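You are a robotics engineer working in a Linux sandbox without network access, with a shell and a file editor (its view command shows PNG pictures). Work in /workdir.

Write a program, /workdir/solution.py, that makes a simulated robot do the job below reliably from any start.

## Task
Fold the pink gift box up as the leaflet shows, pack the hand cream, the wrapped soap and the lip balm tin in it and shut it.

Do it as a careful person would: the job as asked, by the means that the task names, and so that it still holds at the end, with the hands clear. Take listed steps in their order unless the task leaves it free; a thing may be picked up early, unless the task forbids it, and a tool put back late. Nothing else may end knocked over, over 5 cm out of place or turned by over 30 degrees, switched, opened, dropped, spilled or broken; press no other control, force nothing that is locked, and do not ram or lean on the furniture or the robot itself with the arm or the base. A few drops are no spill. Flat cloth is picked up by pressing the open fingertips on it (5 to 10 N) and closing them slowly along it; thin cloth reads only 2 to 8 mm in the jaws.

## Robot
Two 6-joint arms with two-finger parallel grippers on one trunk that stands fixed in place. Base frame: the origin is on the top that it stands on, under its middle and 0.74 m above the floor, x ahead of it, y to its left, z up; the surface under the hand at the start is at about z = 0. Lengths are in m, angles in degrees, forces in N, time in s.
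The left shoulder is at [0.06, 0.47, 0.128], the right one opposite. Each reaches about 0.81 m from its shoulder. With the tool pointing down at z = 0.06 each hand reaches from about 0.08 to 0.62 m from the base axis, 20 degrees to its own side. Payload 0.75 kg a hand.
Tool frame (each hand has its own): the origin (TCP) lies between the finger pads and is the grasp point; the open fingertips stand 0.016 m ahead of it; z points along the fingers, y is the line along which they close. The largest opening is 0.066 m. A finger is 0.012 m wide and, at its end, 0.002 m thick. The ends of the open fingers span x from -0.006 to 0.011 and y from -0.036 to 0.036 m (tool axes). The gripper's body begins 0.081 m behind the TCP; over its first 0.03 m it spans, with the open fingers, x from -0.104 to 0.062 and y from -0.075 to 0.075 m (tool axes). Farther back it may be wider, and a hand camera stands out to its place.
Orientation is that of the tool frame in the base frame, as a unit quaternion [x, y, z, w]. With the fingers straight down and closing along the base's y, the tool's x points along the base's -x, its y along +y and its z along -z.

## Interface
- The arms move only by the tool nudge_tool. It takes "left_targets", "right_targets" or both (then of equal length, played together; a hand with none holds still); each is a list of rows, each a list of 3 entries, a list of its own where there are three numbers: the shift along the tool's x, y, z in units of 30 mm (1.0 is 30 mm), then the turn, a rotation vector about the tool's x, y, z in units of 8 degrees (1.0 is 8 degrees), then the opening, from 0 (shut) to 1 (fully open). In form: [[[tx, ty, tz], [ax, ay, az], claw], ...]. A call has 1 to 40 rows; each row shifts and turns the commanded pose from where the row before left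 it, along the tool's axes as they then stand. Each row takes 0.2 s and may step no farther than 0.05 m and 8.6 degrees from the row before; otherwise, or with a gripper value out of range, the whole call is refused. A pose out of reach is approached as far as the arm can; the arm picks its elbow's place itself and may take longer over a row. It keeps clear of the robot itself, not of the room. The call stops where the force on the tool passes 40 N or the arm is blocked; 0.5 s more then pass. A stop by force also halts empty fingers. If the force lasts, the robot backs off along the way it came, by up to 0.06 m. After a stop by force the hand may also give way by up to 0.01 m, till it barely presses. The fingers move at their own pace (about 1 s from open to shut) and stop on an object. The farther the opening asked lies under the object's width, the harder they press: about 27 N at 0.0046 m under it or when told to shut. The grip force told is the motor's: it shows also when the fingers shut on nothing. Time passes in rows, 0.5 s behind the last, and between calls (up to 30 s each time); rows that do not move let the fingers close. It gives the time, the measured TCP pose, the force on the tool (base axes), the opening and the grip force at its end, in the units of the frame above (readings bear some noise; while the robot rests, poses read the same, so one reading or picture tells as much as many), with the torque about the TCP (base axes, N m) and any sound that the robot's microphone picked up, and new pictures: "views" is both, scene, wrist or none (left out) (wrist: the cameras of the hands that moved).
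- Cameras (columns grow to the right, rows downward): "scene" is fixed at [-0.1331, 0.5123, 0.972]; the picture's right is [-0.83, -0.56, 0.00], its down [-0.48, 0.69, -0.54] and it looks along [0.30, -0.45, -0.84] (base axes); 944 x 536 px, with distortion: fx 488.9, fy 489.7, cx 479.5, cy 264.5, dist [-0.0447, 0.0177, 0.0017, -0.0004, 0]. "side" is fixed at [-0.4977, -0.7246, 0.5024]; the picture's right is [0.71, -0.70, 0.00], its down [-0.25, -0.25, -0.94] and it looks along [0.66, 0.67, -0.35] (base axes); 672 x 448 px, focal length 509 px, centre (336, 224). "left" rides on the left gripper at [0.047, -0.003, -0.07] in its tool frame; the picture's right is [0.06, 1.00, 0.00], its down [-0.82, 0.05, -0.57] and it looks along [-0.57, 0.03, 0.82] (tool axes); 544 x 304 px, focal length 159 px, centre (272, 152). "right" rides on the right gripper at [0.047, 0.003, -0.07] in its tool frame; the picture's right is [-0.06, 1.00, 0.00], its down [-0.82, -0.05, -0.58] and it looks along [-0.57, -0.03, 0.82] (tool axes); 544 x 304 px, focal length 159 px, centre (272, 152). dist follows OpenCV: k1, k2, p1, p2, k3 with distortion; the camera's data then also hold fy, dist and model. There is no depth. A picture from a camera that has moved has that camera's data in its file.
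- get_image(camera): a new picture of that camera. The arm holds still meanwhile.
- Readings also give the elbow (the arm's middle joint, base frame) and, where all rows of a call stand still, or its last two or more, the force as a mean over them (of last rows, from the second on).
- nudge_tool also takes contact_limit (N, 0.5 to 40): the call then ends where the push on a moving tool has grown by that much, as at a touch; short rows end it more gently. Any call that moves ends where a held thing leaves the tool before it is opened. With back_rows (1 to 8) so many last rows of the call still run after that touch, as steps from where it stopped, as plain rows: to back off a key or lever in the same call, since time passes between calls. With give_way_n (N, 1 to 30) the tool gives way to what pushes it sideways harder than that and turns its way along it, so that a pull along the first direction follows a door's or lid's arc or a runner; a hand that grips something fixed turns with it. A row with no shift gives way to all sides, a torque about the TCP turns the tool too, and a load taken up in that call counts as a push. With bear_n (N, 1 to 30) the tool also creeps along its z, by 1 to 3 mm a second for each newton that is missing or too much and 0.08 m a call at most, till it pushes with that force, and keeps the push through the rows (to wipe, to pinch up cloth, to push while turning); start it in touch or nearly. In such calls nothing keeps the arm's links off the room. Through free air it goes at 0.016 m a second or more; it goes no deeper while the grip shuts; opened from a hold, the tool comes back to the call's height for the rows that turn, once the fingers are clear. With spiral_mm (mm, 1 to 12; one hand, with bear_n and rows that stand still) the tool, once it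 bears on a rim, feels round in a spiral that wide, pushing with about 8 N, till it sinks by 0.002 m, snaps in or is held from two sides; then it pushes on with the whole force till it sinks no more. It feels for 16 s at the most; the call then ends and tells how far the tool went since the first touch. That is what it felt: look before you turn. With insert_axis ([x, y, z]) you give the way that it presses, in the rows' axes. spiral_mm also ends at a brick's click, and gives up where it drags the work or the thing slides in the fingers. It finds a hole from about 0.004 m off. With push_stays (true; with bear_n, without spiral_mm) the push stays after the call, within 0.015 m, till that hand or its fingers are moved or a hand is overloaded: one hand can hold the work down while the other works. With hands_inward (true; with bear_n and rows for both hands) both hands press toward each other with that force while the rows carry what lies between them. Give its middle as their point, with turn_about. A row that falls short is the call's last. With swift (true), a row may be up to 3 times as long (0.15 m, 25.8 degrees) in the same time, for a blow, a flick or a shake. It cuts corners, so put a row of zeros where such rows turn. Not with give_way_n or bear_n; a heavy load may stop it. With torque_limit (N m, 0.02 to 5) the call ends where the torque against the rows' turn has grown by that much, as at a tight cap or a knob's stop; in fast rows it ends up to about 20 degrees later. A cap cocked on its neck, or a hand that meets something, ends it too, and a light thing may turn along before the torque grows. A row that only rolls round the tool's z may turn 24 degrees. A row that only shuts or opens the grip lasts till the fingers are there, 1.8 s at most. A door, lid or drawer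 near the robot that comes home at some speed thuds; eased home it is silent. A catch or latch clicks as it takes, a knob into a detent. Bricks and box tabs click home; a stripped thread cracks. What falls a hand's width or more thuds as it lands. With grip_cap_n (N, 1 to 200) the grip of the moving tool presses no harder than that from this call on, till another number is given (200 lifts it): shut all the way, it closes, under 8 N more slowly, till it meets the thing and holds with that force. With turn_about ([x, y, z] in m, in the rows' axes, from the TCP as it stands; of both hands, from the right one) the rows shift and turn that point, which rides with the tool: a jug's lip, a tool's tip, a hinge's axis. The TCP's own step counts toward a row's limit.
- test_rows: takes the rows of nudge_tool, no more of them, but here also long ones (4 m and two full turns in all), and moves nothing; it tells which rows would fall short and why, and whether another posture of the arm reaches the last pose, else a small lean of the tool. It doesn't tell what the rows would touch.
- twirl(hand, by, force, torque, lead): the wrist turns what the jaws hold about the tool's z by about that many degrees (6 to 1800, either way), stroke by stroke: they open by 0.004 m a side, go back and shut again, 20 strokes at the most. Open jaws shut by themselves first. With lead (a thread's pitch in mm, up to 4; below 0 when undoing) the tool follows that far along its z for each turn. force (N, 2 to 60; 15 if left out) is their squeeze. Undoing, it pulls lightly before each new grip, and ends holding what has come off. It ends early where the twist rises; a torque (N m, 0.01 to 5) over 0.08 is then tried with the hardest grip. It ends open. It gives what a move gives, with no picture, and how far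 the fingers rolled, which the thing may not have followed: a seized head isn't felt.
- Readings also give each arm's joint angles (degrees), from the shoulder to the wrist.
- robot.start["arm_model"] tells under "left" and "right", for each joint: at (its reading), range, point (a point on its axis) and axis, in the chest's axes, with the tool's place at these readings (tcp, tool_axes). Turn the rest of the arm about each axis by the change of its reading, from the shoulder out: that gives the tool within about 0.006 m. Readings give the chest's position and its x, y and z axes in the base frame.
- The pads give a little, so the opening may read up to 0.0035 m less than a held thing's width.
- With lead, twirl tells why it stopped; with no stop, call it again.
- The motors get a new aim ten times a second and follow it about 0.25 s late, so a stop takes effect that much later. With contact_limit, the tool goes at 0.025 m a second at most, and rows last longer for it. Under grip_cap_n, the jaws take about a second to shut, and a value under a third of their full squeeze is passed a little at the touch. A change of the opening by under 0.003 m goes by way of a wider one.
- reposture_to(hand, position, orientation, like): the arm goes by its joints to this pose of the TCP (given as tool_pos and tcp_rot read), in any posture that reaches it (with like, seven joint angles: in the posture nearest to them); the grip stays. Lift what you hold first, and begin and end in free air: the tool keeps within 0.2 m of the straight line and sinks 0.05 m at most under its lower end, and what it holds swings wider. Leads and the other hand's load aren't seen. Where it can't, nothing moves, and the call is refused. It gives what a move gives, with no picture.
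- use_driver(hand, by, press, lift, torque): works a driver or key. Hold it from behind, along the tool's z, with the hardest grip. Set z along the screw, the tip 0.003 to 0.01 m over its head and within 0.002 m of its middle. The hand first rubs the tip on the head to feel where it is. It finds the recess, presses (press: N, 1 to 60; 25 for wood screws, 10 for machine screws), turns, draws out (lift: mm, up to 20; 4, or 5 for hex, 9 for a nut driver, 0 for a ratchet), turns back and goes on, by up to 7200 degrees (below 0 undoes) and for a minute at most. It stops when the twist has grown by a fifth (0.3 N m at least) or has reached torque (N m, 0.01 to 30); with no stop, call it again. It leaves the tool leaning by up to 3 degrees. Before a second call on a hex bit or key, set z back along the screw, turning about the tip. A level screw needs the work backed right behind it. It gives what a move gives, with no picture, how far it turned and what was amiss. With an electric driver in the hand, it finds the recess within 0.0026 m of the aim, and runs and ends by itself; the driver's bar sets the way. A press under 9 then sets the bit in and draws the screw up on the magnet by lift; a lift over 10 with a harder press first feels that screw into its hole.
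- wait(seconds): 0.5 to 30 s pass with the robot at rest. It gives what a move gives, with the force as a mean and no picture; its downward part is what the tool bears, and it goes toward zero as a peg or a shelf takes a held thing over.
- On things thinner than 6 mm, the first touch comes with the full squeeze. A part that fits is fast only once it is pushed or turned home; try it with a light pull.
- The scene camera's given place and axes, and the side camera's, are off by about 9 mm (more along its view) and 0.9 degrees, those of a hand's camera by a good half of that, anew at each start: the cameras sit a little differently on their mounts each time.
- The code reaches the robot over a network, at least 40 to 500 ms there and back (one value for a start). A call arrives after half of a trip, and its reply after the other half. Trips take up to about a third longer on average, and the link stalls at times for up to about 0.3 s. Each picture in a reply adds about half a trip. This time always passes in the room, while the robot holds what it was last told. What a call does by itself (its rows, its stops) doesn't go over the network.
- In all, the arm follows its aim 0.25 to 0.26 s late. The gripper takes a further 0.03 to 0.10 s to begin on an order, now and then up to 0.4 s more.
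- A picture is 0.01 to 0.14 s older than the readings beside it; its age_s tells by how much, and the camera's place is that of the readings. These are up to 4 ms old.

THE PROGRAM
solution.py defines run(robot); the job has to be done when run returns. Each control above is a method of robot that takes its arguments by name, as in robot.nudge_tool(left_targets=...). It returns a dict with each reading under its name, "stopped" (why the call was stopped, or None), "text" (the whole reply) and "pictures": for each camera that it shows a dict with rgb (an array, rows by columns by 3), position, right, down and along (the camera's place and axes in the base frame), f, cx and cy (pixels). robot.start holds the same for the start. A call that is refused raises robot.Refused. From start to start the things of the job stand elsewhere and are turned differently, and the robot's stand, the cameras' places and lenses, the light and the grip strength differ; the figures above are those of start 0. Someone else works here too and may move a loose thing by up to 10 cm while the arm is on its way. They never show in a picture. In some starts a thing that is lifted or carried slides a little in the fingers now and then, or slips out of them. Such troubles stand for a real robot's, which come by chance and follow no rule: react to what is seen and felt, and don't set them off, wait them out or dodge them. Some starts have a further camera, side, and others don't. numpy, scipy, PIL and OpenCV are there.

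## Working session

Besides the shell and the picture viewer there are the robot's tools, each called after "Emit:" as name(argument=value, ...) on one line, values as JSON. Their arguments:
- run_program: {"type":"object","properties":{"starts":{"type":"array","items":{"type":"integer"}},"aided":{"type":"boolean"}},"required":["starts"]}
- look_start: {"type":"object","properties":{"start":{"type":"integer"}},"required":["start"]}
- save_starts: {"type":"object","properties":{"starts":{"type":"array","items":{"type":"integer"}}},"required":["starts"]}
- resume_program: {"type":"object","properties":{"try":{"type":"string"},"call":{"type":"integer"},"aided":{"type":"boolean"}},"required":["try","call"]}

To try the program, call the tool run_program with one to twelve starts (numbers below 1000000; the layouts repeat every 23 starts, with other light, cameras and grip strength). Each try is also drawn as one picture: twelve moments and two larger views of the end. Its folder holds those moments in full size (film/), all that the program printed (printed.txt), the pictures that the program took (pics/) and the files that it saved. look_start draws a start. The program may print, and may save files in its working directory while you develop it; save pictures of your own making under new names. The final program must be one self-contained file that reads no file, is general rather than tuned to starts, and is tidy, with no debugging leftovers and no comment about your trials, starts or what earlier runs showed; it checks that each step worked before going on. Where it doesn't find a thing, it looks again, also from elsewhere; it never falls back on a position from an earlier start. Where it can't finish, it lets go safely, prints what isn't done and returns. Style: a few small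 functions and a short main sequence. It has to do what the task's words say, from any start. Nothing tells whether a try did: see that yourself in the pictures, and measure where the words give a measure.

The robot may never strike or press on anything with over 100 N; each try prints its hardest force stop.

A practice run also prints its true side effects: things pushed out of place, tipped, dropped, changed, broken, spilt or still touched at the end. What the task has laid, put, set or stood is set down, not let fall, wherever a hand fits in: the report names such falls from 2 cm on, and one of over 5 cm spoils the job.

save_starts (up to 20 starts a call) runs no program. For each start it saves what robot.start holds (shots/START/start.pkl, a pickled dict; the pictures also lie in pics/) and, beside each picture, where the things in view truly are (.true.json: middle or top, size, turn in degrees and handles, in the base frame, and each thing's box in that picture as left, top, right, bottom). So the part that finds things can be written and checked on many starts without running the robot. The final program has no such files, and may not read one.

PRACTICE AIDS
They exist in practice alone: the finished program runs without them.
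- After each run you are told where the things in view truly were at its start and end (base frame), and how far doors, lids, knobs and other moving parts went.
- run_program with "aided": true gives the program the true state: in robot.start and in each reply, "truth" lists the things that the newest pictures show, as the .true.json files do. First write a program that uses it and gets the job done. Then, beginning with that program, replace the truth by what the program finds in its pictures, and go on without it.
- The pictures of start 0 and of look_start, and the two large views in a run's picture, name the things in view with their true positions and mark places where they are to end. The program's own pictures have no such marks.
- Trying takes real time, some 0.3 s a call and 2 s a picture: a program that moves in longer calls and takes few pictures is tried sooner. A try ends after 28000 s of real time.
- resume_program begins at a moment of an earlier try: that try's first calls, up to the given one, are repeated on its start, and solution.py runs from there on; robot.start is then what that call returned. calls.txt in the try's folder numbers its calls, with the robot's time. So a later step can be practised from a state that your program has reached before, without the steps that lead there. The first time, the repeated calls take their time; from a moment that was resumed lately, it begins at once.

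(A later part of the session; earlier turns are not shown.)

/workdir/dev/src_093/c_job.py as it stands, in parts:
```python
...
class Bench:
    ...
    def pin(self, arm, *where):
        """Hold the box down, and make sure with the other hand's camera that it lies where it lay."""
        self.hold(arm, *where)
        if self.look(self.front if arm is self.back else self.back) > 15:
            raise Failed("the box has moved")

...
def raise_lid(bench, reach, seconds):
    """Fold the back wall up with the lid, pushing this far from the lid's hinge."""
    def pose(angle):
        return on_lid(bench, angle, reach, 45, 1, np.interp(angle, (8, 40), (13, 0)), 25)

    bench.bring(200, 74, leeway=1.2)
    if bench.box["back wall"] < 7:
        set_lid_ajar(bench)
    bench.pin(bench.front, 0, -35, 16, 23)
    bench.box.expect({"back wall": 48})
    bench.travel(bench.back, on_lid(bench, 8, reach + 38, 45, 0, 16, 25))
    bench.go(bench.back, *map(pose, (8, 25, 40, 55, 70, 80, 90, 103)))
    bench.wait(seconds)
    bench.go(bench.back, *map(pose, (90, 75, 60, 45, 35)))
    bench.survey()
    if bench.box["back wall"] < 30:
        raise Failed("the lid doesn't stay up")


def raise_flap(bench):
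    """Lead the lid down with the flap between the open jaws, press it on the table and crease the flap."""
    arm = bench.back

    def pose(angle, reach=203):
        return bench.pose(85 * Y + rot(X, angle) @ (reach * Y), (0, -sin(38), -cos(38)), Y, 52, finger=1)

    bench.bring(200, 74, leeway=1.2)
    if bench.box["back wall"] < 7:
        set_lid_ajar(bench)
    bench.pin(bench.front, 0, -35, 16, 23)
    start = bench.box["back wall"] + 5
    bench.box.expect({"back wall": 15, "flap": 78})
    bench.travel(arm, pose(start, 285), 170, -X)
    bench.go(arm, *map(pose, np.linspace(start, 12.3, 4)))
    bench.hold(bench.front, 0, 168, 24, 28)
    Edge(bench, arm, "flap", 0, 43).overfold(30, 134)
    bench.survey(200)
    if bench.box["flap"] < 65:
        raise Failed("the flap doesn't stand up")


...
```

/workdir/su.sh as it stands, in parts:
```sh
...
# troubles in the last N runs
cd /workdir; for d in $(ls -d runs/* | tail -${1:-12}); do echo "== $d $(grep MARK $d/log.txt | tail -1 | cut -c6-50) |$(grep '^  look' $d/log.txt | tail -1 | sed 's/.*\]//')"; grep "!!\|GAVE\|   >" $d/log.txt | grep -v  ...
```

```bash
cd /workdir && cat src/b_see.py
```

```text
# ---------------------------------------------------------------- seeing

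def ramp(value, low, high):
    return np.clip((value - low) / (high - low), 0, 1)


def sample(image, pixels):
    return map_coordinates(image, [pixels[..., 1], pixels[..., 0]], order=1, output=float)


def camera_pose(picture):
    return frame(np.column_stack([picture[k] for k in ("right", "down", "along")]), 1000 * vec(*picture["position"]))


class View:
    """A picture sorted by colours, with its camera's pose and how far that pose may be off."""

    def __init__(self, picture):
        self.given = self.pose = camera_pose(picture)
        self.slack, self.pivot = vec(12, 12, 20, 1.2, 1.2, 1.2), 0 * X
        self.focal = vec(picture["f"], picture.get("fy", picture["f"]))
        self.middle, self.lens = vec(picture["cx"], picture["cy"]) - 0.5, picture.get("dist", np.zeros(5))
        rgb = cv2.GaussianBlur(np.float32(picture["rgb"]), (0, 0), 0.7) + 4
        red, blue = np.log(rgb[..., 0] / rgb[..., 1]), np.log(rgb[..., 2] / rgb[..., 1])
        self.light, self.free = rgb.max(2), np.ones(rgb.shape[:2], np.float32)
        lit = self.light / np.percentile(self.light, 85)
        wood = (lit > 0.5) & (red + blue < 0.1) & (red - blue > 0.25)
        if wood.sum() > 3000:
            red -= np.clip(np.median(red[wood]) - 0.19, -0.1, 0.1)
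            blue -= np.clip(np.median(blue[wood]) + 0.29, -0.1, 0.1)
        self.colours = {"pink": ramp(red + blue, 0, 0.3) * ramp(red - blue, 0.04, 0.12) * ramp(lit, 0.25, 0.35),
                        "green": ramp(-red, 0.05, 0.25) * (lit > 0.1),
                        "purple": ramp(blue, 0.04, 0.24) * ramp(blue - red, -0.04, 0.04) * (lit > 0.15),
                        "gold": ramp(-blue, 0.36, 0.52) * (red > -0.08) * (lit > 0.12),
                        "grey": np.float32(abs(red - blue) < 0.22)}
        self.unhidden = np.float32((lit > 0.55) | ((lit > 0.25) & (red - blue > 0.35)))
        self.unshaded = np.float32(lit > 0.2)

    def place(self, pose, pivot, shift, turn):
        """Set the pose, which may be off by this shift and by this turn about the pivot."""
        self.pose, self.pivot, self.slack = pose, moved(np.linalg.inv(pose), pivot), np.repeat(vec(shift, turn), 3)

    def project(self, points, shift=np.zeros(6)):
        """The pixels of points, and how many pixels a mm spans there."""
        p = moved(np.linalg.inv(self.pose @ small_move(shift, self.pivot)), points)
        depth = np.maximum(p[..., 2], 5)
        x, y = np.clip(p[..., 0] / depth, -20, 20), np.clip(p[..., 1] / depth, -20, 20)
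        k1, k2, p1, p2, k3 = self.lens
        r2 = np.minimum(x * x + y * y, 3)
        swell = 1 + r2 * (k1 + r2 * (k2 + r2 * k3)) + 2 * (p1 * y + p2 * x)
        return np.stack([x * swell + p2 * r2, y * swell + p1 * r2], -1) * self.focal + self.middle, self.focal[0] / depth

    def unproject(self, pixel, height):
        """The point at this height that a pixel shows, roughly."""
        ray = self.pose[:3, :3] @ vec(*(pixel - self.middle) / self.focal, 1)
        return self.pose[:3, 3] + ray * (height - self.pose[2, 3]) / min(ray[2], -0.01)


class Shape:
    """A thing of one colour. Its state begins with x, y and its turn; faces() gives its outlines."""

    @property
    def pose(self):
        return frame(rot(Z, self.state[2]), (*self.state[:2], 0))

    def draw(self, view, state, scale=1.0):
        mask = np.zeros((np.array(view.light.shape) * scale).round().astype(int), np.uint8)
        for face in self.faces(state):
            cv2.fillPoly(mask, [np.int32(8 * ((view.project(face)[0] + 0.5) * scale - 0.5))], 1, shift=3)
        return mask

    def evidence(self, view):
        """For each pixel 1 where it has the thing's colour, -1 where it hasn't and 0 where an arm may hide it."""
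        colour = view.colours[self.colour]
        return colour - (1 - colour) * view.unhidden

    def score(self, views, state):
        return sum(float(self.evidence(view)[self.draw(view, state) > 0].sum()) for view in views)

    def search(self, view, turns, reach):
        """States at which the thing's silhouette fits best, one for each turn, within reach of where it was."""
        middle, per_mm = view.project(vec(*self.state[:2], self.height / 2))
        scale = min(1.0, 1 / (per_mm * self.grain))
        evidence = cv2.resize(self.evidence(view), None, fx=scale, fy=scale, interpolation=cv2.INTER_AREA)
        pad, found = int(reach * per_mm * scale) + 1, []
        evidence = np.pad(np.float32(evidence), pad + 1)
        for turn in turns:
            state = self.state.copy()
            state[2] += turn
            mask = self.draw(view, state, scale)
            x, y, w, h = cv2.boundingRect(mask)
            if w:
                fits = cv2.matchTemplate(evidence[y + 1:y + h + 2 * pad + 1, x + 1:x + w + 2 * pad + 1],
                                         np.float32(mask[y:y + h, x:x + w]), cv2.TM_CCORR)
                shift = (vec(*cv2.minMaxLoc(fits)[3]) - pad) / scale
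                state[:2] += (view.unproject(middle + shift, self.height / 2) - view.unproject(middle, self.height / 2))[:2]
            found.append(state)
        return sorted(found, key=lambda state: -self.score([view], state))

    def edges(self, view, state, radius):
        """Which points of the silhouette have an edge of the colour near them, where, and its direction."""
        outlines = [view.project(face) for face in self.faces(state, view.pose[:3, 3])]
        normals = []
        for pixels, _ in outlines:
            along = np.roll(pixels, -1, 0) - np.roll(pixels, 1, 0)
            out = along[:, ::-1] * vec(1, -1) / (np.linalg.norm(along, axis=1, keepdims=True) + 1e-9)
            normals.append(out * np.sign(np.sum(pixels[:, 0] * along[:, 1])))
        pixels, per_mm, normals = *map(np.concatenate, zip(*outlines)), np.concatenate(normals)
        beyond = normals * (2 + 3 * per_mm[:, None])
        shown = np.all((pixels > 0) & (pixels < view.light.shape[::-1]), 1)
        index = np.flatnonzero(shown & (sample(self.draw(view, state), pixels + beyond) == 0))
        steps, colour, out = np.linspace(-radius, radius, 61), view.colours[self.colour], normals[index, None]
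        lines = pixels[index, None] + out * steps[:, None]
        fall = sample(colour, lines - out) - sample(colour, lines + out)
        fall *= (sample(self.evidence(view), lines + beyond[index, None]) < -0.5) * (1 - 0.3 * (steps / radius)**2)
        good = fall.max(1) > 0.3
        return index[good], lines[good, fall.argmax(1)[good]], normals[index[good]], per_mm[index[good]]

    def fit(self, views, slack, radii=(20, 14, 9, 6, 4, 3, 3)):
        """Adjust the state and the views' poses till the silhouette lies on the edges, sought within radii (mm).

        Tells how many points of it then do so.
        """
        size, given = len(self.state), [view.pose for view in views]
        spread = np.concatenate([slack, *(view.slack for view in views)])
        change, first, agree = np.zeros(len(spread)), self.state, 0
        for radius in radii:
            misses, slopes = [], []
            for i, view in enumerate(views):
                per_mm = view.focal[0] / np.linalg.norm(view.pose[:3, 3] - vec(*self.state[:2], 0))
                index, pixels, normals, per_mm = self.edges(view, self.state, 1 + radius * per_mm)

                def miss(step):
                    points = np.concatenate(self.faces(self.state + step[:size], view.pose[:3, 3], self.state))[index]
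                    seen = view.project(points, step[size + 6 * i:][:6])[0]
                    return np.sum((seen - pixels) * normals, 1) / np.hypot(0.3, 0.5 * per_mm)

                misses.append(miss(0 * change))
                slopes.append(np.zeros((len(index), len(spread))))
                for k in [*np.flatnonzero(slack), *range(size + 6 * i, size + 6 * i + 6)]:
                    slopes[-1][:, k] = (miss(0.01 * np.eye(len(spread))[k]) - misses[-1]) * spread[k] / 0.01
            misses, slopes, step = np.concatenate(misses), np.concatenate(slopes), 0 * change
            for width in (2 * radius, radius, radius / 2, radius / 2):
                weighted = slopes.T / (1 + ((misses + slopes @ step) / width)**2)**2 / 4
                step = -np.linalg.solve(weighted @ slopes + np.eye(len(step)), weighted @ misses + change)
            change = change + step
            self.state, agree = first + (change * spread)[:size], int(np.sum(abs(misses + slopes @ step) < 2))
            for view, pose, shift in zip(views, given, (change * spread)[size:].reshape(-1, 6)):
                view.pose = pose @ small_move(shift, view.pivot)
        return agree


def outline(*corners):
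    """Points at most 4 mm apart round a polygon."""
    corners = np.c_[np.array(corners, float), np.zeros(len(corners))]
    return np.concatenate([np.linspace(a, b, int(np.linalg.norm(b - a) / 4) + 1, endpoint=False)
                           for a, b in zip(corners, np.roll(corners, -1, 0))])


def mirrored(*half):
    return outline(*half, *((-x, y) for x, y in half[::-1]))


def blank():
    """The flat box, its y toward the lid. Each panel: parent, a point on its crease, the way from there, outline."""
    panels = {
        "floor": (None, 0 * Y, Y, mirrored((81.5, -88.2), (81.5, 85))),
        "front wall": ("floor", -88.2 * Y, -Y, mirrored((83, -139.1), (83, -88.2))),
        "wall top": ("front wall", -139.1 * Y, -Y, mirrored((81, -146), (81, -139.1))),
        "inner wall": ("wall top", -146 * Y, -Y,
                       mirrored((29, -196.5), (30, -200), (61, -200), (62, -196.5), (76.5, -196.5), (80, -146))),
        "back wall": ("floor", 85 * Y, Y, mirrored((82, 85), (82, 135.9))),
        "lid": ("back wall", 135.9 * Y, Y, mirrored((77, 135.9), (77, 299))),
        "flap": ("lid", 299 * Y, Y, mirrored((72, 299), (60.5, 342)))}
    for name, sign in (("left", -1), ("right", 1)):
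        for panel, (parent, crease, out, corners) in {
            "side": ("floor", 81.5 * X, X, [(81.5, -85), (132.7, -85), (132.7, 82), (81.5, 82)]),
            "front ear": (name + " side", -84.8 * Y, -Y,
                          [(85, -85), (85, -145.5), (121, -145.5), (131.3, -126), (131.3, -85)]),
            "back ear": (name + " side", 81.6 * Y, Y, [(85, 82), (85, 139.5), (121, 139.5), (131.3, 120.5), (131.3, 82)]),
            "wing": ("lid", 77 * X, X, [(77, 142), (88, 146), (98, 154), (110, 171), (120, 188.5), (120, 276), (77, 293)]),
        }.items():
            flip = vec(sign, 1, 1)
            panels[f"{name} {panel}"] = (parent, flip * crease, flip * out, flip * outline(*corners))
    return panels


PANELS = blank()
BOARD = 9  # the height of the grey board that the gifts lie on


class Box(Shape):
    """The gift box. Its state goes on with the angle of each panel's crease."""

    colour, height, grain = "pink", 3, 5

    def __init__(self, x, y):
        self.state, self.unsure = np.r_[x, y, np.zeros(1 + len(PANELS))], []

    @staticmethod
    def slot(panel):
        return 3 + list(PANELS).index(panel)

    def __getitem__(self, panel):
        return self.state[self.slot(panel)]

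    def __setitem__(self, panel, angle):
        self.state[self.slot(panel)] = angle

    def expect(self, angles):
        """Note the angles to which some panels are about to be folded, for the next look to check."""
        for panel, angle in angles.items():
            self[panel] = angle
            self.unsure.append(panel)

    @staticmethod
    @functools.lru_cache(maxsize=64)
    def frames(*state):
        frames = {None: frame(rot(Z, state[2]), (*state[:2], 1.5))}
        for (name, (parent, crease, out, _)), angle in zip(PANELS.items(), state[3:]):
            turn = rot((out[1], -out[0], 0), angle)
            frames[name] = frames[parent] @ frame(turn, crease - turn @ crease)
        return frames

    def faces(self, state, eye=None, like=None):
        """Both faces of each panel or, given an eye, the one turned to it in the state like this."""
        frames, faces = self.frames(*state), []
        for name, (*_, points) in PANELS.items():
            if eye is None:
                faces += [moved(frames[name], points + rise * Z) for rise in (-1.5, 1.5)]
            else:
                m = self.frames(*(state if like is None else like))[name]
                faces.append(moved(frames[name], points + 1.5 * np.sign(m[:3, 2] @ (eye - m[:3, 3])) * Z))
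        return faces

    def scan(self, views, state):
        """The state with each unsure crease at the angle that fits best, or as it was if the views tell nothing."""
        for slot in map(self.slot, self.unsure):
            trials = np.tile(state, (26, 1))
            trials[1:, slot] = range(0, 125, 5)
            state = max(trials, key=lambda trial: self.score(views, trial) - 1.5 * abs(trial[slot] - self.state[slot]))
        return state

    def track(self, views):
        """Whether the views, the first of them from the scene camera, show the box. Its state follows them."""
        stayed = self.scan(views, self.state)
        elsewhere = self.search(views[0], range(-40, 41, 4), 130)[0]
        self.state = max(self.scan(views, stayed), self.scan(views, elsewhere), key=lambda state: self.score(views, state))
        slack = [6 * (panel in self.unsure or "ear" in panel and self[panel] < 0) + 2 * (panel == "back wall" and self[panel] > 0)
                 for panel in PANELS]
        if self.fit(views, vec(20, 20, 8, *slack), (14, 9, 6, 4, 3, 3)) < 30:
            return False
        self.unsure = []
        return True


def filled(colour):
    """A map of a colour with each larger patch made convex, which takes in its label."""
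    patches = cv2.morphologyEx(np.uint8(colour > 0.5), cv2.MORPH_CLOSE, np.ones((7, 7)))
    solid = 0 * patches
    for border in cv2.findContours(patches, cv2.RETR_EXTERNAL, cv2.CHAIN_APPROX_NONE)[0]:
        if len(border) > 40:
            cv2.fillConvexPoly(solid, cv2.convexHull(border), 1)
    return np.maximum(colour * cv2.dilate(solid, np.ones((5, 5))), cv2.erode(solid, np.ones((3, 3))))


class Gift(Shape):
    """A gift that lies flat, its x along its length. Its state goes on with the height of its underside."""

    height, grain = 19.5, 2

    def __init__(self, colour, length, width):
        self.colour, self.width, self.round, self.state = colour, width, length == width, np.zeros(4)
        self.rim = mirrored((length / 2, -width / 2), (length / 2, width / 2))
        if self.round:
            self.rim = outline(*(width / 2 * vec(cos(angle), sin(angle)) for angle in range(0, 360, 8)))

    def faces(self, state, eye=None, like=None):
        return [self.rim @ rot(Z, -state[2]) + state[[0, 1, 3]] + rise * Z for rise in np.linspace(0, self.height, 6)]

    def evidence(self, view):
        colour = view.colours[self.colour]
        return colour - (1 - colour) * view.unshaded

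    def find(self, view):
        """Whether the view shows the gift. Its state then tells where it is."""
        view.colours[self.colour] = filled(view.colours[self.colour]) * view.free
        _, _, stats, middles = cv2.connectedComponentsWithStats(np.uint8(view.colours[self.colour] > 0.5))
        for patch in 1 + np.argsort(-stats[1:, cv2.CC_STAT_AREA])[:3]:
            self.state = vec(*view.unproject(middles[patch], self.height)[:2], 90, 5)
            if np.linalg.norm(self.state[:2] - view.pose[:2, 3]) > 350:
                continue
            self.state = self.search(view, [0] if self.round else range(-90, 90, 10), 30)[0]
            around = view.project(moved(self.pose, self.rim + [8 * unit(point) + BOARD * Z for point in self.rim]))[0]
            on_board = sample(view.colours["grey"], around).sum() > 0.45 * sample(view.free, around).sum()
            self.state[3] = BOARD if on_board else 1.5
            agree = self.fit([view], vec(20, 20, 0 if self.round else 10, 0), (8, 5, 3, 3))
            if agree > 25 and self.score([view], self.state) > 0.4 * np.sum(self.draw(view, self.state) * view.free):
                return True
        return False

    def is_in(self, box, view):
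        """Whether the view shows the gift's colour between the walls of the box."""
        grid = np.mgrid[-70:71:2, -70:71:2, 22:23].reshape(3, -1).T
        return np.sum(sample(view.colours[self.colour], view.project(moved(box.pose, grid))[0]) > 0.5) > 25


def fingertip_corners(fingers):
    """The pixels of the two corners of each open fingertip, from a fourfold enlarged mask."""
    corners, middle = [], fingers.shape[1] // 2
    for sign, half in ((-1, fingers[:, middle - 1::-1]), (1, fingers[:, middle:])):
        _, labels, stats, _ = cv2.connectedComponentsWithStats(half[200:760, :560].copy())
        if len(stats) < 2:
            raise Failed("a hand's camera doesn't show its fingers")
        v, u = np.nonzero(labels == 1 + stats[1:, cv2.CC_STAT_AREA].argmax())
        upper = np.argmin(u + v)
        lower = np.argmin(np.where(v < v[upper] + 110, u - 0.1 * v, np.inf))
        corners += [vec(middle + sign * u[k], 200 + v[k]) / 4 - 0.5 for k in (upper, lower)]
    return np.array(corners)


class HandCamera:
    """A hand's camera, with its given and its true place on the hand."""

    def __init__(self, arm, picture):
        self.arm, self.free = arm, 1
        self.given = self.mount = np.linalg.inv(frame(arm.axes, arm.tcp)) @ camera_pose(picture)

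    def joints(self, view):
        tool = view.given @ np.linalg.inv(self.given)
        return joints_for(self.arm.side, tool[:3, 3], tool[:3, :3])

    def find_mount(self, views):
        """The true place follows from where the open fingertips appear."""
        light = np.percentile([view.light for view in views], 70, 0)
        limit = 0.52 * np.median(light[60:160, 250:295])
        fingers = np.uint8(cv2.resize(light, None, fx=4, fy=4, interpolation=cv2.INTER_CUBIC) < limit)
        seen = fingertip_corners(cv2.morphologyEx(fingers, cv2.MORPH_OPEN, np.ones((9, 9))))
        corners = moved(views[0].pose @ np.linalg.inv(self.given),
                        FINGERTIPS + [(x, y * self.arm.width / 2, 0) for y in (-1, 1) for x in (5, -5)])
        fit = least_squares(lambda six: np.r_[2 * (views[0].project(corners, six)[0] - seen).ravel(),
                                              six / vec(8, 8, 8, 1, 1, 1)], np.zeros(6), loss="soft_l1")
        if fit.cost > 25:
            raise Failed(f"the {self.arm.side} fingertips can't be made out")
        self.mount, self.free = self.given @ small_move(fit.x), cv2.erode(np.float32(light > limit), np.ones((3, 3)))

    def place(self, view, shift=1.2, turn=0.35):
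        tool = self.arm.tool(self.joints(view))
        view.place(tool @ self.mount, moved(tool, FINGERTIPS), shift, turn)
        for image in (view.free, view.unhidden, view.unshaded, *view.colours.values()):
            image *= self.free
        return view


def calibrate(box, shots, radii):
    """Adjust the joints' offsets, the cameras' tilts and the flat box's place till the views of shots agree."""
    sightings = []
    for i, (camera, views) in enumerate(shots.items()):
        good = [(i, camera.arm, camera.joints(view), np.linalg.inv(box.pose) @ view.pose @ np.linalg.inv(camera.mount))
                for view in views if box.fit([camera.place(view, 15, 3)], 0 * box.state, radii) > 80]
        if len(good) < 4:
            raise Failed(f"the {camera.arm.side} hand's camera doesn't see the box")
        sightings += good

    def misses(x):
        offsets, tilts = x[3:15].reshape(2, 6), x[15:].reshape(2, 3)
        box.state[:3], rows = x[:3], [offsets.ravel() / np.tile(OFFSET_SPREAD, 2), tilts.ravel() / 0.5]
        for i, arm, q, tool in sightings:
            model = frame(*chain(arm.side, q + offsets[i])[1::-1]) @ small_move(np.r_[0 * X, tilts[i]], FINGERTIPS)
            off = np.linalg.inv(model) @ box.pose @ tool
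            rows += [(moved(off, FINGERTIPS) - FINGERTIPS) / 1.3, np.degrees(cv2.Rodrigues(off[:3, :3])[0][:, 0]) / 0.35]
        return np.concatenate(rows)

    x = least_squares(misses, np.r_[box.state[:3], np.zeros(18)], loss="soft_l1", f_scale=2).x
    box.state[:3] = x[:3]
    for camera, offsets, tilt in zip(shots, x[3:15].reshape(2, 6), x[15:].reshape(2, 3)):
        camera.arm.recalibrate(offsets)
        camera.mount = small_move(np.r_[0 * X, tilt], FINGERTIPS) @ camera.mount
```

```bash
cd /workdir && ls runs/092_start118 runs/093_start118; ls dev | head -80; diff <(sed -n '/def pry/,/return held/p' dev/src_safe/c_job.py) <(sed -n '/def pry/,/return held/p' src/c_job.py); grep -n "pry" runs/093_start118/log.txt | head -24 | sed 's/(the readings.*//' | tr -s ' ' | cut -c1-220; echo; grep -n "pry" runs/092_start118/log.txt | head -6 | sed 's/(the readings.*//' | tr -s ' ' | cut -c1-220
```

```text
runs/092_start118:
calls.txt
film
film.png
log.txt
pics
printed.txt
solution.py
state
tr

runs/093_start118:
calls.txt
film
film.png
log.txt
pics
printed.txt
solution.py
state
tr
L.py
an1.py
an2.py
an3.py
an4.py
col.py
e1.py
e1_full.py
e2.py
e3.py
e4.py
e5.py
e6.py
ed.py
g1.py
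g2.py
g3.py
h.py
h2.py
j0.py
j0_good.py
j0_old.py
kin0.py
lay.py
lay2.py
lib0.py
lib1.py
mean.npy
outline.py
plot.py
prystat.py
solution_safe.py
src_064
src_065
src_068
src_073
src_080
src_087
src_088
src_093
src_safe
state
t1.py
t2.py
t3.py
t4.py
vis0.py
x.py
14c14,17
<         bench.braced(arm, *[pose(angle, 200 / self.width * min(1, angle / 15), push) for angle in np.linspace(0, 45, 5)], pace=6)
---
>         beyond = (arm.actual().tips - arm.aim.tips) @ bench.box.pose[:3, :3]
>         self.pivot[1] += abs(out[1]) * np.clip(beyond[1], 0, 3)
>         bench.braced(arm, *[pose(angle, 200 / self.width * min(1, angle / 15), push) for angle in np.linspace(0, 45, 5)],
>                      pace=6)
47: . 42 raise_side:955>stand_up:935><genexpr>:935>pry:898>travel:714 B[-142 64 21] e[0.6 0.4 1.9] w0.0 f[0 1 1] 
48: . 43 raise_side:955>stand_up:935><genexpr>:935>pry:899 B[-142 64 1] e[1.6 1.4 1.4] w0.0 f[ 3 5 19] 
49: . 44 raise_side:955>stand_up:935><genexpr>:935>pry:901>braced:710 F[ 5 22 6] e[ 3.7 -1.2 2.2] w0.0 f[10 2 20] B[-134 64 2] e[1.4 3.8 1. ] w0.0 f[-15 2 -2] box[173, -64, 2, 178, 0]
50: . 45 raise_side:955>stand_up:935><genexpr>:935>pry:904>braced:710 F[ 5 22 6] e[ 3.7 -1.3 2.1] w0.0 f[ 8 3 23] B[-120 64 39] e[16.2 2.6 -3.8] w0.0 f[-1 -2 -1] LS=16
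51: . 46 raise_side:955>stand_up:935><genexpr>:935>pry:907>braced:710 F[ 5 22 6] e[ 3.8 -1.5 2.1] w0.0 f[-2 9 20] B[-141 64 32] e[-1.6 0.2 0.2] w0.0 f[2 2 0] 
52: . 47 raise_side:955>stand_up:935><genexpr>:935>pry:898>travel:714 B[-142 64 21] e[1.2 0.1 1.3] w0.0 f[-1 -1 1] 
53: . 48 raise_side:955>stand_up:935><genexpr>:935>pry:899 B[-142 64 1] e[1.3 0.1 1.4] w0.0 f[ 2 2 18] 
54: . 49 raise_side:955>stand_up:935><genexpr>:935>pry:901>braced:710 F[ 5 22 6] e[ 5.6 -2.1 2.5] w0.0 f[11 -4 25] B[-134 64 2] e[0.4 5.4 1.9] w0.0 f[-12 8 2] LS=18 box[171, -64, 1, 177, 0]
55: . 50 raise_side:955>stand_up:935><genexpr>:935>pry:904>braced:710 F[ 5 22 6] e[ 5.4 -2.1 2.4] w0.0 f[ 9 3 21] B[-120 64 39] e[10.3 4.5 -4.8] w0.0 f[-7 -1 2] LS=62
56: . 51 raise_side:955>stand_up:935><genexpr>:935>pry:907>braced:710 F[ 5 22 6] e[ 5.5 -2.1 2.4] w0.0 f[ 0 8 23] B[-141 64 32] e[-0.4 2. 0.4] w0.0 f[2 2 0] LS=29
57: . 52 raise_side:955>stand_up:935><genexpr>:935>pry:898>travel:714 B[-142 64 21] e[1.7 0.1 1. ] w0.0 f[-1 0 0] 
58: . 53 raise_side:955>stand_up:935><genexpr>:935>pry:899 B[-142 64 1] e[2.4 1.5 1.1] w0.0 f[ 4 3 17] 
59: . 54 raise_side:955>stand_up:935><genexpr>:935>pry:901>braced:710 F[ 5 22 6] e[ 6.1 -2.5 2.4] w0.0 f[11 0 24] B[-134 64 2] e[2.7 4. 5.3] w0.0 f[-12 6 5] LS=35
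60: . 55 raise_side:955>stand_up:935><genexpr>:935>pry:904>braced:710 F[ 5 22 6] e[ 5.9 -2.6 2.3] w0.0 f[ 9 4 19] B[-120 64 39] e[13.7 3.3 -7.6] w0.0 f[-6 -5 -2] LS=68
61: . 56 raise_side:955>stand_up:935><genexpr>:935>pry:907>braced:710 F[ 5 22 6] e[ 5.9 -2.7 2.2] w0.0 f[ 0 8 23] B[-141 64 32] e[-1.1 2.4 1.7] w0.0 f[2 2 0] LS=33
119: . 106 raise_side:955>stand_up:935><genexpr>:935>pry:898>travel:714 B[142 64 21] e[-0.1 -0. 1. ] w0.0 f[0 0 2] 
120: . 107 raise_side:955>stand_up:935><genexpr>:935>pry:899 B[142 64 1] e[-0.3 1.7 2.3] w0.0 f[ 0 8 20] box[199, -50, 2, 179, 0]
121: . 108 raise_side:955>stand_up:935><genexpr>:935>pry:901>braced:710 F[-45 42 6] e[-0.2 -2.9 2.3] w0.0 f[-14 6 24] B[134 64 3] e[2.7 2. 0.5] w0.0 f[19 5 -1] 
122: . 109 raise_side:955>stand_up:935><genexpr>:935>pry:904>braced:710 F[-45 42 6] e[-0.5 -3.6 2.2] w0.0 f[-11 6 22] B[120 64 40] e[-2.2 1. 1.9] w0.0 f[10 2 3] RS=51
123: . 110 raise_side:955>stand_up:935><genexpr>:935>pry:907>braced:710 F[-45 42 6] e[-0.7 -3.8 2.3] w0.0 f[ 0 0 18] B[141 64 33] e[-2. 0.7 1.9] w0.0 f[-1 0 1] RS=24
184: . 162 lock_front:1047>roll_front:1021>raise_front:1001>pry:898>travel:714 F[ 0 -206 21] e[ 0.1 -1.1 0.1] w0.0 f[0 1 1] 
185: . 163 lock_front:1047>roll_front:1021>raise_front:1001>pry:899 F[ 0 -205 1] e[-0.9 -0.5 0.6] w0.0 f[ 0 -2 19] 
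186: . 164 lock_front:1047>roll_front:1021>raise_front:1001>pry:901>braced:710 F[ 0 -197 2] e[1.4 2. 2.2] w0.0 f[ 2 -16 -1] B[-1 51 6] e[2. 0. 2.4] w0.1 f[ 3 12 19] 
187: . 165 lock_front:1047>roll_front:1021>raise_front:1001>pry:904>braced:710 F[ 0 -165 78] e[ 2.3 3.3 -1. ] w0.0 f[ 1 -8 1] B[-1 51 6] e[ 2. -0.1 2.5] w0.1 f[ 3 5 16] FW=32 IW=12 WT=16

47: . 42 raise_side:952>stand_up:932><genexpr>:932>pry:898>travel:714 B[-142 64 21] e[1. 0.1 1.5] w0.0 f[ 0 -1 1] 
48: . 43 raise_side:952>stand_up:932><genexpr>:932>pry:899 B[-141 64 1] e[1.6 1.5 1.3] w0.0 f[ 2 5 13] 
49: . 44 raise_side:952>stand_up:932><genexpr>:932>pry:901>braced:710 F[ 5 23 6] e[ 3.2 -1.9 2.4] w0.0 f[12 0 20] B[-134 64 2] e[1.5 3.9 0.5] w0.0 f[-15 3 -2] box[172, -65, 2, 179, 0]
50: . 45 raise_side:952>stand_up:932><genexpr>:932>pry:902>braced:710 F[ 5 23 6] e[ 3.4 -1.8 2.4] w0.0 f[ 7 -1 23] B[-120 64 39] e[ 2.6 3.9 -0.2] w0.0 f[-13 -3 4] LS=45
51: . 46 raise_side:952>stand_up:932><genexpr>:932>pry:904>braced:710 F[ 5 23 6] e[ 3.5 -1.8 2.3] w0.0 f[-3 9 24] B[-141 64 32] e[-1.2 0.3 -0.1] w0.0 f[2 3 0] LS=19
80: . 71 raise_side:952>stand_up:932><genexpr>:932>pry:898>travel:714 B[143 64 21] e[-0.4 0.7 4.6] w0.0 f[0 1 1] 
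```

```bash
cd /workdir && diff runs/092_start118/solution.py runs/093_start118/solution.py; grep -n "pry" runs/092_start122/log.txt | head -12 | sed 's/(the readings.*//' | tr -s ' ' | cut -c1-220
```

```text
762,763c762,763
<     def survey(self):
<         """Look at the box with both hands above it, unless that has just been done."""
---
>     def survey(self, behind=295):
>         """Look at the box with both hands above it, the back one this far behind, unless that has just been done."""
767c767
<             self.hover({self.front: (180, 85, 170), self.back: (180, -295, 170)})
---
>             self.hover({self.front: (180, 85, 170), self.back: (180, -behind, 170)})
902c902,905
<         bench.braced(arm, *[pose(angle, 200 / self.width * min(1, angle / 15), push) for angle in np.linspace(0, 45, 5)], pace=6)
---
>         beyond = (arm.actual().tips - arm.aim.tips) @ bench.box.pose[:3, :3]
>         self.pivot[1] += abs(out[1]) * np.clip(beyond[1], 0, 3)
>         bench.braced(arm, *[pose(angle, 200 / self.width * min(1, angle / 15), push) for angle in np.linspace(0, 45, 5)],
>                      pace=6)
1072c1075
< def on_lid(bench, angle, reach, lean, force=1, off=0):
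---
> def on_lid(bench, angle, reach, lean, force=1, off=0, outward=0):
1075c1078
<     hinge = vec(0, 85, 1.5) + rot(X, min(angle, 90)) @ (50.9 * Y)
---
>     hinge = vec(-bench.inward * outward, 85, 1.5) + rot(X, min(angle, 90)) @ (50.9 * Y)
1082c1085
<         return on_lid(bench, angle, reach, 45, off=np.interp(angle, (8, 40), (13, 0)))
---
>         return on_lid(bench, angle, reach, 45, 1, np.interp(angle, (8, 40), (13, 0)), 25)
1084c1087
<     bench.bring(200, 74, leeway=2)
---
>     bench.bring(200, 74, leeway=1.2)
1089c1092
<     bench.travel(bench.back, on_lid(bench, 8, reach + 40, 45, 0, 18))
---
>     bench.travel(bench.back, on_lid(bench, 8, reach + 38, 45, 0, 16, 25))
1115c1118
<     bench.survey()
---
>     bench.survey(200)
1122c1125
<     bench.bring(176, 66)
---
>     bench.bring(171 + 5 * near, 66)
57: . 51 raise_side:952>stand_up:932><genexpr>:932>pry:898>travel:714 B[-142 64 21] e[0.1 3.4 1.1] w0.0 f[-1 -1 2] 
58: . 52 raise_side:952>stand_up:932><genexpr>:932>pry:899 B[-141 64 1] e[0. 2.6 2.4] w0.0 f[ 2 5 17] 
59: . 53 raise_side:952>stand_up:932><genexpr>:932>pry:901>braced:710 F[ 5 22 6] e[ 3.6 -0.4 4.5] w0.0 f[ 9 4 24] B[-133 64 3] e[-1.9 4.5 0.8] w0.0 f[-16 6 -2] box[168, -71, 2, 176, 0]
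60: . 54 raise_side:952>stand_up:932><genexpr>:932>pry:902>braced:710 F[ 5 22 6] e[ 3.4 -0.9 4.5] w0.0 f[ 6 5 20] B[-120 64 40] e[17.5 2.4 -8.6] w0.0 f[-1 -2 -1] LS=5
61: . 55 raise_side:952>stand_up:932><genexpr>:932>pry:904>braced:710 F[ 5 22 6] e[ 3.4 -0.9 4.6] w0.0 f[-2 9 23] B[-141 64 33] e[ 0.2 0.4 -0.7] w0.0 f[2 2 0] 
62: . 56 raise_side:952>stand_up:932><genexpr>:932>pry:898>travel:714 B[-142 64 21] e[1.4 1.9 0.4] w0.0 f[0 0 1] 
63: . 57 raise_side:952>stand_up:932><genexpr>:932>pry:899 B[-141 64 1] e[0.8 1.7 2.6] w0.0 f[ 2 6 14] 
64: . 58 raise_side:952>stand_up:932><genexpr>:932>pry:901>braced:710 F[ 5 22 6] e[ 5.2 -1.4 4.5] w0.0 f[11 0 22] B[-133 64 4] e[-1.1 5. 1.4] w0.0 f[-15 6 1] LS=7 box[167, -70, 2, 174, 0]
65: . 59 raise_side:952>stand_up:932><genexpr>:932>pry:902>braced:710 F[ 5 22 6] e[ 5.1 -1.6 4.6] w0.0 f[ 8 1 22] B[-120 64 40] e[ 4.9 4. -1.3] w0.0 f[-12 -1 4] LS=52
66: . 60 raise_side:952>stand_up:932><genexpr>:932>pry:904>braced:710 F[ 5 22 6] e[ 5.1 -1.5 4.7] w0.0 f[ 0 7 27] B[-141 64 33] e[0. 0.6 1.1] w0.0 f[1 3 0] LS=22
95: . 85 raise_side:952>stand_up:932><genexpr>:932>pry:898>travel:714 B[142 64 21] e[-0.4 1.7 0.6] w0.0 f[0 0 2] box[194, -51, 2, 178, 0]
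96: . 86 raise_side:952>stand_up:932><genexpr>:932>pry:899 B[142 64 1] e[0.4 2.2 0.1] w0.0 f[ 0 6 18] 
```

```bash
cd /workdir && cat st.sh; W=200 ./st.sh 093_start122 "fold up the back wall" 45; echo ------; W=200 ./st.sh 093_start126 "fold up the back wall" 18
```

```text
#!/bin/sh
# st.sh RUN "mark after which" N [filter]
awk -v m="$2" 'f{print} /^MARK/&&index($0,m){f=1;print}' /workdir/runs/$1/log.txt | grep -v "look:\|hover:\|joints allow" | grep -v "${4:-zzzz}" | sed 's/[a-z_]*:[0-9]*>//;s/>braced[^ ]*//;s/(the readings.*//' | tr -s ' ' | head -$3 | cut -c1-${W:-190}
MARK fold up the back wall call 204 t 508.6 real 924
 . 205 pin:778>hold:728>travel:714 F[ 0 -35 25] e[-1.7 -0.8 3. ] w0.0 f[0 1 1] BW=34
 . 206 pin:778>hold:729 F[ 0 -35 5] e[-0.8 0.8 5. ] w0.0 f[-2 3 20] IW=92 WT=88
 look 208 1 err [ 3.2 -6.6 1. ] RS 94/89
 . 209 travel:714 B[ 0 327 163] e[-0.4 1.8 -2.4] w52.0 f[-1 0 1] IW=85 WT=94 box[195, 74, 4, -180, 2]
 . 210 raise_flap:1115 B[ 0 304 27] e[-0.5 -0. -0.5] w52.0 f[ 0 -1 2] L=-3
 . 211 hold:728>travel:714 F[ 0 168 25] e[ 1.3 -1.4 1.1] w0.0 f[0 0 1] BW=12 box[195, 75, 2, -180, 0]
 . 212 hold:729 F[ 0 168 5] e[ 2. -1. 4.4] w0.0 f[-4 11 22] F=15 L=0 box[195, 74, 20, -180, 12]
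 . 213 overfold:925 B[ 0 268 37] e[-0.3 -0.8 -0.5] w30.2 f[0 1 1] F=1
 . 214 overfold:927 
 . 215 overfold:928 B[ 0 289 90] e[ 0.6 -0.2 -1.7] w54.9 f[ 0 -1 -2] 
 . 217 survey:772>anchor:221 
 . 218 survey:772>anchor:221 
 look 221 2 err [ 1.1 -0.4 0.7] WT 82/95 IW 98/84 BW 14/12 F 2/1 RS 94/90
!! Trying to fold the flap: the flap doesn't stand up
 . 222 back_off:829 F[ 15 -9 170] e[ 0.5 -0.4 3.8] w65.7 f[ 0 1 -1] 
 . 223 back_off:830 F[ 15 -9 170] e[ 0.5 -0.4 4.1] w65.7 f[ 0 0 -1] 
 . 224 anchor:221 
 . 225 back_off:829 B[ 18 276 170] e[-0.7 -1. 0. ] w66.0 f[1 0 0] 
 . 226 back_off:830 B[ 18 276 170] e[-0.7 -1.1 0. ] w66.0 f[0 1 0] 
 . 227 anchor:221 
 . 229 bring:814>survey:772>anchor:221 
 . 230 bring:814>survey:772>anchor:221 
 look 233 2 err [ 0.8 -0.9 0.6] WT 82/95 IW 98/84 RS 94/90
 . 234 pin:778>hold:728>travel:714 F[ 0 -35 25] e[ 0. -0.8 1.6] w0.0 f[1 0 2] 
 . 235 pin:778>hold:729 F[ 0 -35 5] e[-0.8 -0.1 3. ] w0.0 f[-2 4 25] 
 look 237 1 err [ 1.9 -3.9 0.4] WT 82/95 IW 98/84 RS 94/90
 . 238 travel:714 B[ 0 372 85] e[-0.6 1.5 1.3] w52.4 f[1 0 1] 
 . 239 raise_flap:1115 B[ 0 304 27] e[-0.4 0.5 -0.5] w52.4 f[0 1 1] L=-2
 . 240 hold:728>travel:714 F[ 0 168 25] e[ 0.2 -1.4 2.8] w0.0 f[0 1 1] BW=11
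 . 241 hold:729 F[ 0 168 5] e[1.8 0.4 4.6] w0.0 f[-3 13 24] F=15 L=1 box[194, 77, 19, 180, 11]
 . 242 overfold:925 B[ 0 268 37] e[-1.2 -1.3 -0.1] w30.0 f[-1 3 3] F=125 box[193, 79, 19, -180, 12]
 . 243 overfold:927 
 . 244 overfold:928 B[ 0 289 90] e[ 1.1 1.2 -0. ] w54.8 f[ 0 -1 -2] F=74
 . 246 survey:772>anchor:221 
 . 247 survey:772>anchor:221 
 look 250 2 err [ 0.7 -1.3 0.6] WT 82/95 IW 98/84 BW 13/12 F 72/74 RS 94/90
MARK fold the flap call 250 t 622.3 real 1124
 . 251 bring:819>tow:804>travel:714 F[ 0 -85 70] e[ 0.5 0.2 -0.1] w35.7 f[0 1 2] 
 . 252 bring:819>tow:809 F[ 0 -85 80] e[-0.1 0.8 -0.3] w30.1 f[-1 0 -1] box[179, 72, 2, -180, 0]
 . 254 bring:814>survey:772>anchor:221 
 . 255 bring:814>survey:772>anchor:221 
 look 258 2 err [ 0.5 -1.6 0.5] IW 98/86 RS 94/90
 . 259 hold:728>travel:714 F[-38 188 25] e[ 1.1 -1.1 1.6] w0.1 f[0 1 2] box[179, 71, 6, -180, 3]
 . 260 hold:729 F[-38 188 5] e[ 0.8 -0.3 4.2] w0.1 f[-4 13 24] box[179, 69, 22, -180, 14]
------
MARK fold up the back wall call 195 t 550.0 real 968
 . 196 pin:778>hold:728>travel:714 F[ 0 -35 25] e[1.4 3.2 3.1] w0.2 f[1 1 2] 
 . 197 pin:778>hold:729 F[ 0 -35 5] e[0.9 1.1 1.9] w0.2 f[ 3 10 20] 
 look 199 1 err [-4.1 3.1 -0.8] LS 95/89
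 . 200 travel:714 B[ 0 323 168] e[-0.7 0.9 -0.4] w52.6 f[ 1 -1 1] 
 . 201 raise_flap:1115 B[ 0 304 27] e[0.6 0.8 0.7] w52.6 f[1 0 2] L=-3 box[202, -75, 2, -1, 0]
 . 202 hold:728>travel:714 F[ 0 168 25] e[-0.8 0.2 -0.4] w0.2 f[-1 1 1] BW=13
 . 203 hold:729 F[ 0 168 5] e[-1.8 -1.3 2.4] w0.2 f[ 4 13 23] F=15 L=1 box[202, -75, 22, -1, 13]
 . 204 overfold:925 B[ 0 268 37] e[ 0.5 -1.1 -0.3] w30.5 f[-1 2 2] F=125 box[201, -77, 22, -1, 14]
 . 205 overfold:927 
 . 206 overfold:928 B[ 0 289 90] e[-1.6 1. -0.2] w55.2 f[ 0 1 -2] F=74
 . 208 survey:772>anchor:221 
 . 209 survey:772>anchor:221 
 look 212 2 err [-6.7 1.9 -1.2] BW 16/14 F 65/74 LS 95/89
MARK fold the flap call 212 t 606.6 real 1074
 . 213 bring:819>tow:804>travel:714 F[ 0 -85 70] e[ 0.7 -0.8 -1.8] w36.0 f[0 1 2] 
 . 214 bring:819>tow:809 F[ 0 -85 80] e[-0.5 -0.3 0.3] w29.9 f[ 0 0 -3] box[188, -72, 2, 0, 0]
 . 216 bring:814>survey:772>anchor:221 
```

```bash
cd /workdir && for d in runs/09[0-3]_*; do echo "== $d"; awk '/^  look/{last=$0} /^MARK/&&index($0,"fold up the back wall"){f=1;print last} f&&/^  look/{print} f&&/overfold/&&/ F=/{match($0,/ F=[0-9-]*/);printf "%s\n", substr($0,RSTART,RLENGTH)} /^MARK/&&index($0,"fold the flap"){f=0}' $d/log.txt | sed 's/WT [0-9/]* //;s/IW [0-9/]* //;s/[LR]S [0-9/]*//g' | tr -s ' ' | tr '\n' '|' | cut -c1-260; echo; done
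```

```text
== runs/090_start100
 look 185 2 err [ 0.8 -1.9 0.3] BW 35/35 | look 189 1 err [ 2.4 -1.3 0.1] | look 198 2 err [-0.4 -3.8 0.2] BW 0/0 | look 206 2 err [ 0.4 -3.2 0.8] | look 210 1 err [ 1.8 -4.9 0.6] | look 226 2 err [ 0.6 -4.4 0.9] RW 96/94| look 230 1 err [ 2.1 -5.1 0.6] | look

== runs/091_start100

== runs/092_start118
 look 323 2 err [-4.1 -1.1 0.2] BW 35/37 | look 327 1 err [-3.2 2.2 -0.1] | F=135| F=81| look 340 2 err [-3.8 -2.3 0. ] BW 14/15 F 80/81 |

== runs/092_start119
 look 200 2 err [-2.6 -6.5 0. ] BW 36/37 | look 204 1 err [-1.5 -0.3 -0.6] | F=138| F=82| look 217 2 err [-3.9 -3.4 -0.1] BW 14/13 F 82/82 |

== runs/092_start120
 look 190 2 err [-5. -1.1 0.2] BW 36/36 | look 194 1 err [-5.2 -0.6 0.3] | F=130| F=78| look 207 2 err [-5.8 -2.1 0.4] BW 15/16 F 76/78 |

== runs/092_start121
 look 186 2 err [-0.1 -1.8 0.1] BW 35/36 | look 190 1 err [ 2.5 5.2 -0.5] | F=137| F=82| look 203 2 err [-1.6 -3.6 0.2] BW 18/19 F 83/81 |

== runs/092_start122
 look 217 2 err [ 0.5 -0.1 -0.1] BW 35/35 | look 226 2 err [0.9 1.6 0.4] | look 230 1 err [ 2.2 4.7 -0.1] | F=138| F=83| look 243 2 err [-0. -1.5 0.5] BW 15/16 F 81/82 |

== runs/092_start123
 look 190 2 err [-0.4 -1.4 1. ] BW 36/37 | look 194 1 err [ 1.7 -1.1 -0.2] | F=135| F=81| look 207 2 err [-0.5 -3.8 0.8] BW 17/18 F 80/81 |

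== runs/092_start124
 look 185 2 err [-1.6 -2.4 0.1] BW 36/36 | look 189 1 err [-0.7 0.9 -0.8] | F=139| F=83| look 202 2 err [-2.7 -3.3 -0.4] BW 17/14 F 82/83 |

== runs/092_start125
 look 204 2 err [ 4.6 -2.1 1.4] BW 36/37 | look 208 1 err [ 4.5 -2.6 1.5] | F=133| F=79| look 221 2 err [ 3.9 -4.1 1.4] BW 14/16 F 43/79 | look 233 2 err [ 3.5 -4. 1.4] F 43/79 | look 241 2 err [ 3.7 -3.7 0.8] F 43/79 | look 245 1 err [ 5.1 -6.1 0.8] F 43/79 |

== runs/093_start118
 look 220 2 err [-3.7 -1.2 0.8] BW 36/37 | look 224 1 err [-2.7 0. 0.5] | F=134| F=79| look 237 2 err [-4.8 -2.4 0.8] BW 15/13 F 78/79 |

== runs/093_start122
 look 204 2 err [0.8 0.8 1. ] BW 33/35 | look 208 1 err [ 3.2 -6.6 1. ] | F=1| look 221 2 err [ 1.1 -0.4 0.7] BW 14/12 F 2/1 | look 233 2 err [ 0.8 -0.9 0.6] | look 237 1 err [ 1.9 -3.9 0.4] | F=125| F=74| look 250 2 err [ 0.7 -1.3 0.6] BW 13/12 F 72/74 |

== runs/093_start125
 look 229 2 err [ 4.6 -1.3 1. ] BW 36/37 | look 233 1 err [ 5.4 -2.6 1.1] | F=135| F=81| look 246 2 err [ 4.4 -4.9 0.7] BW 17/14 F 80/81 |

== runs/093_start126
 look 195 2 err [-5.7 0.9 -1. ] BW 36/37 | look 199 1 err [-4.1 3.1 -0.8] | F=125| F=74| look 212 2 err [-6.7 1.9 -1.2] BW 16/14 F 65/74 |

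== runs/093_start127
 look 195 2 err [ 1.5 0.4 -1.1] BW 35/35 | look 199 1 err [ 2.7 0.7 -0.9] | F=134| F=80| look 212 2 err [ 1. 0.7 -0.8] BW 16/14 F 79/80 |

== runs/093_start133
 look 190 2 err [ 0.3 0. -0.6] BW 35/36 | look 194 1 err [ 1.9 0.8 -0.3] | F=131| F=78| look 207 2 err [-0.1 1.3 -1. ] BW 16/14 F 78/78 |
```

```bash
cd /workdir && PYTHONPATH=. python - <<'EOF'
from dev.ed import Ed
with Ed('src/c_job.py') as e:
    e.sub('''    bench.pin(bench.front, 0, -35, 16, 23)
    start = bench.box["back wall"] + 5
''','''    surveyed = bench.box.state.copy()
    bench.pin(bench.front, 0, -35, 16, 23)
    bench.box.state = (bench.box.state + surveyed) / 2
    start = bench.box["back wall"] + 5
''')
    e.sub('if bench.box["flap"] < 65:','if bench.box["flap"] < 60:')
EOF
./mk.sh final && awk 'length>130' solution.py | wc -l; awk '{ if (length>m) m=length } END {print m}' solution.py; python -m pyflakes solution.py 2>&1 | head; grep -n "open(\|pickle\|truth\|import" solution.py
```

```text
0
130
python3.13: No module named pyflakes
5:import copy
6:import functools
7:import re
9:import cv2
10:import numpy as np
11:from scipy.ndimage import map_coordinates
12:from scipy.optimize import least_squares
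13:from scipy.spatial.transform import Rotation
```

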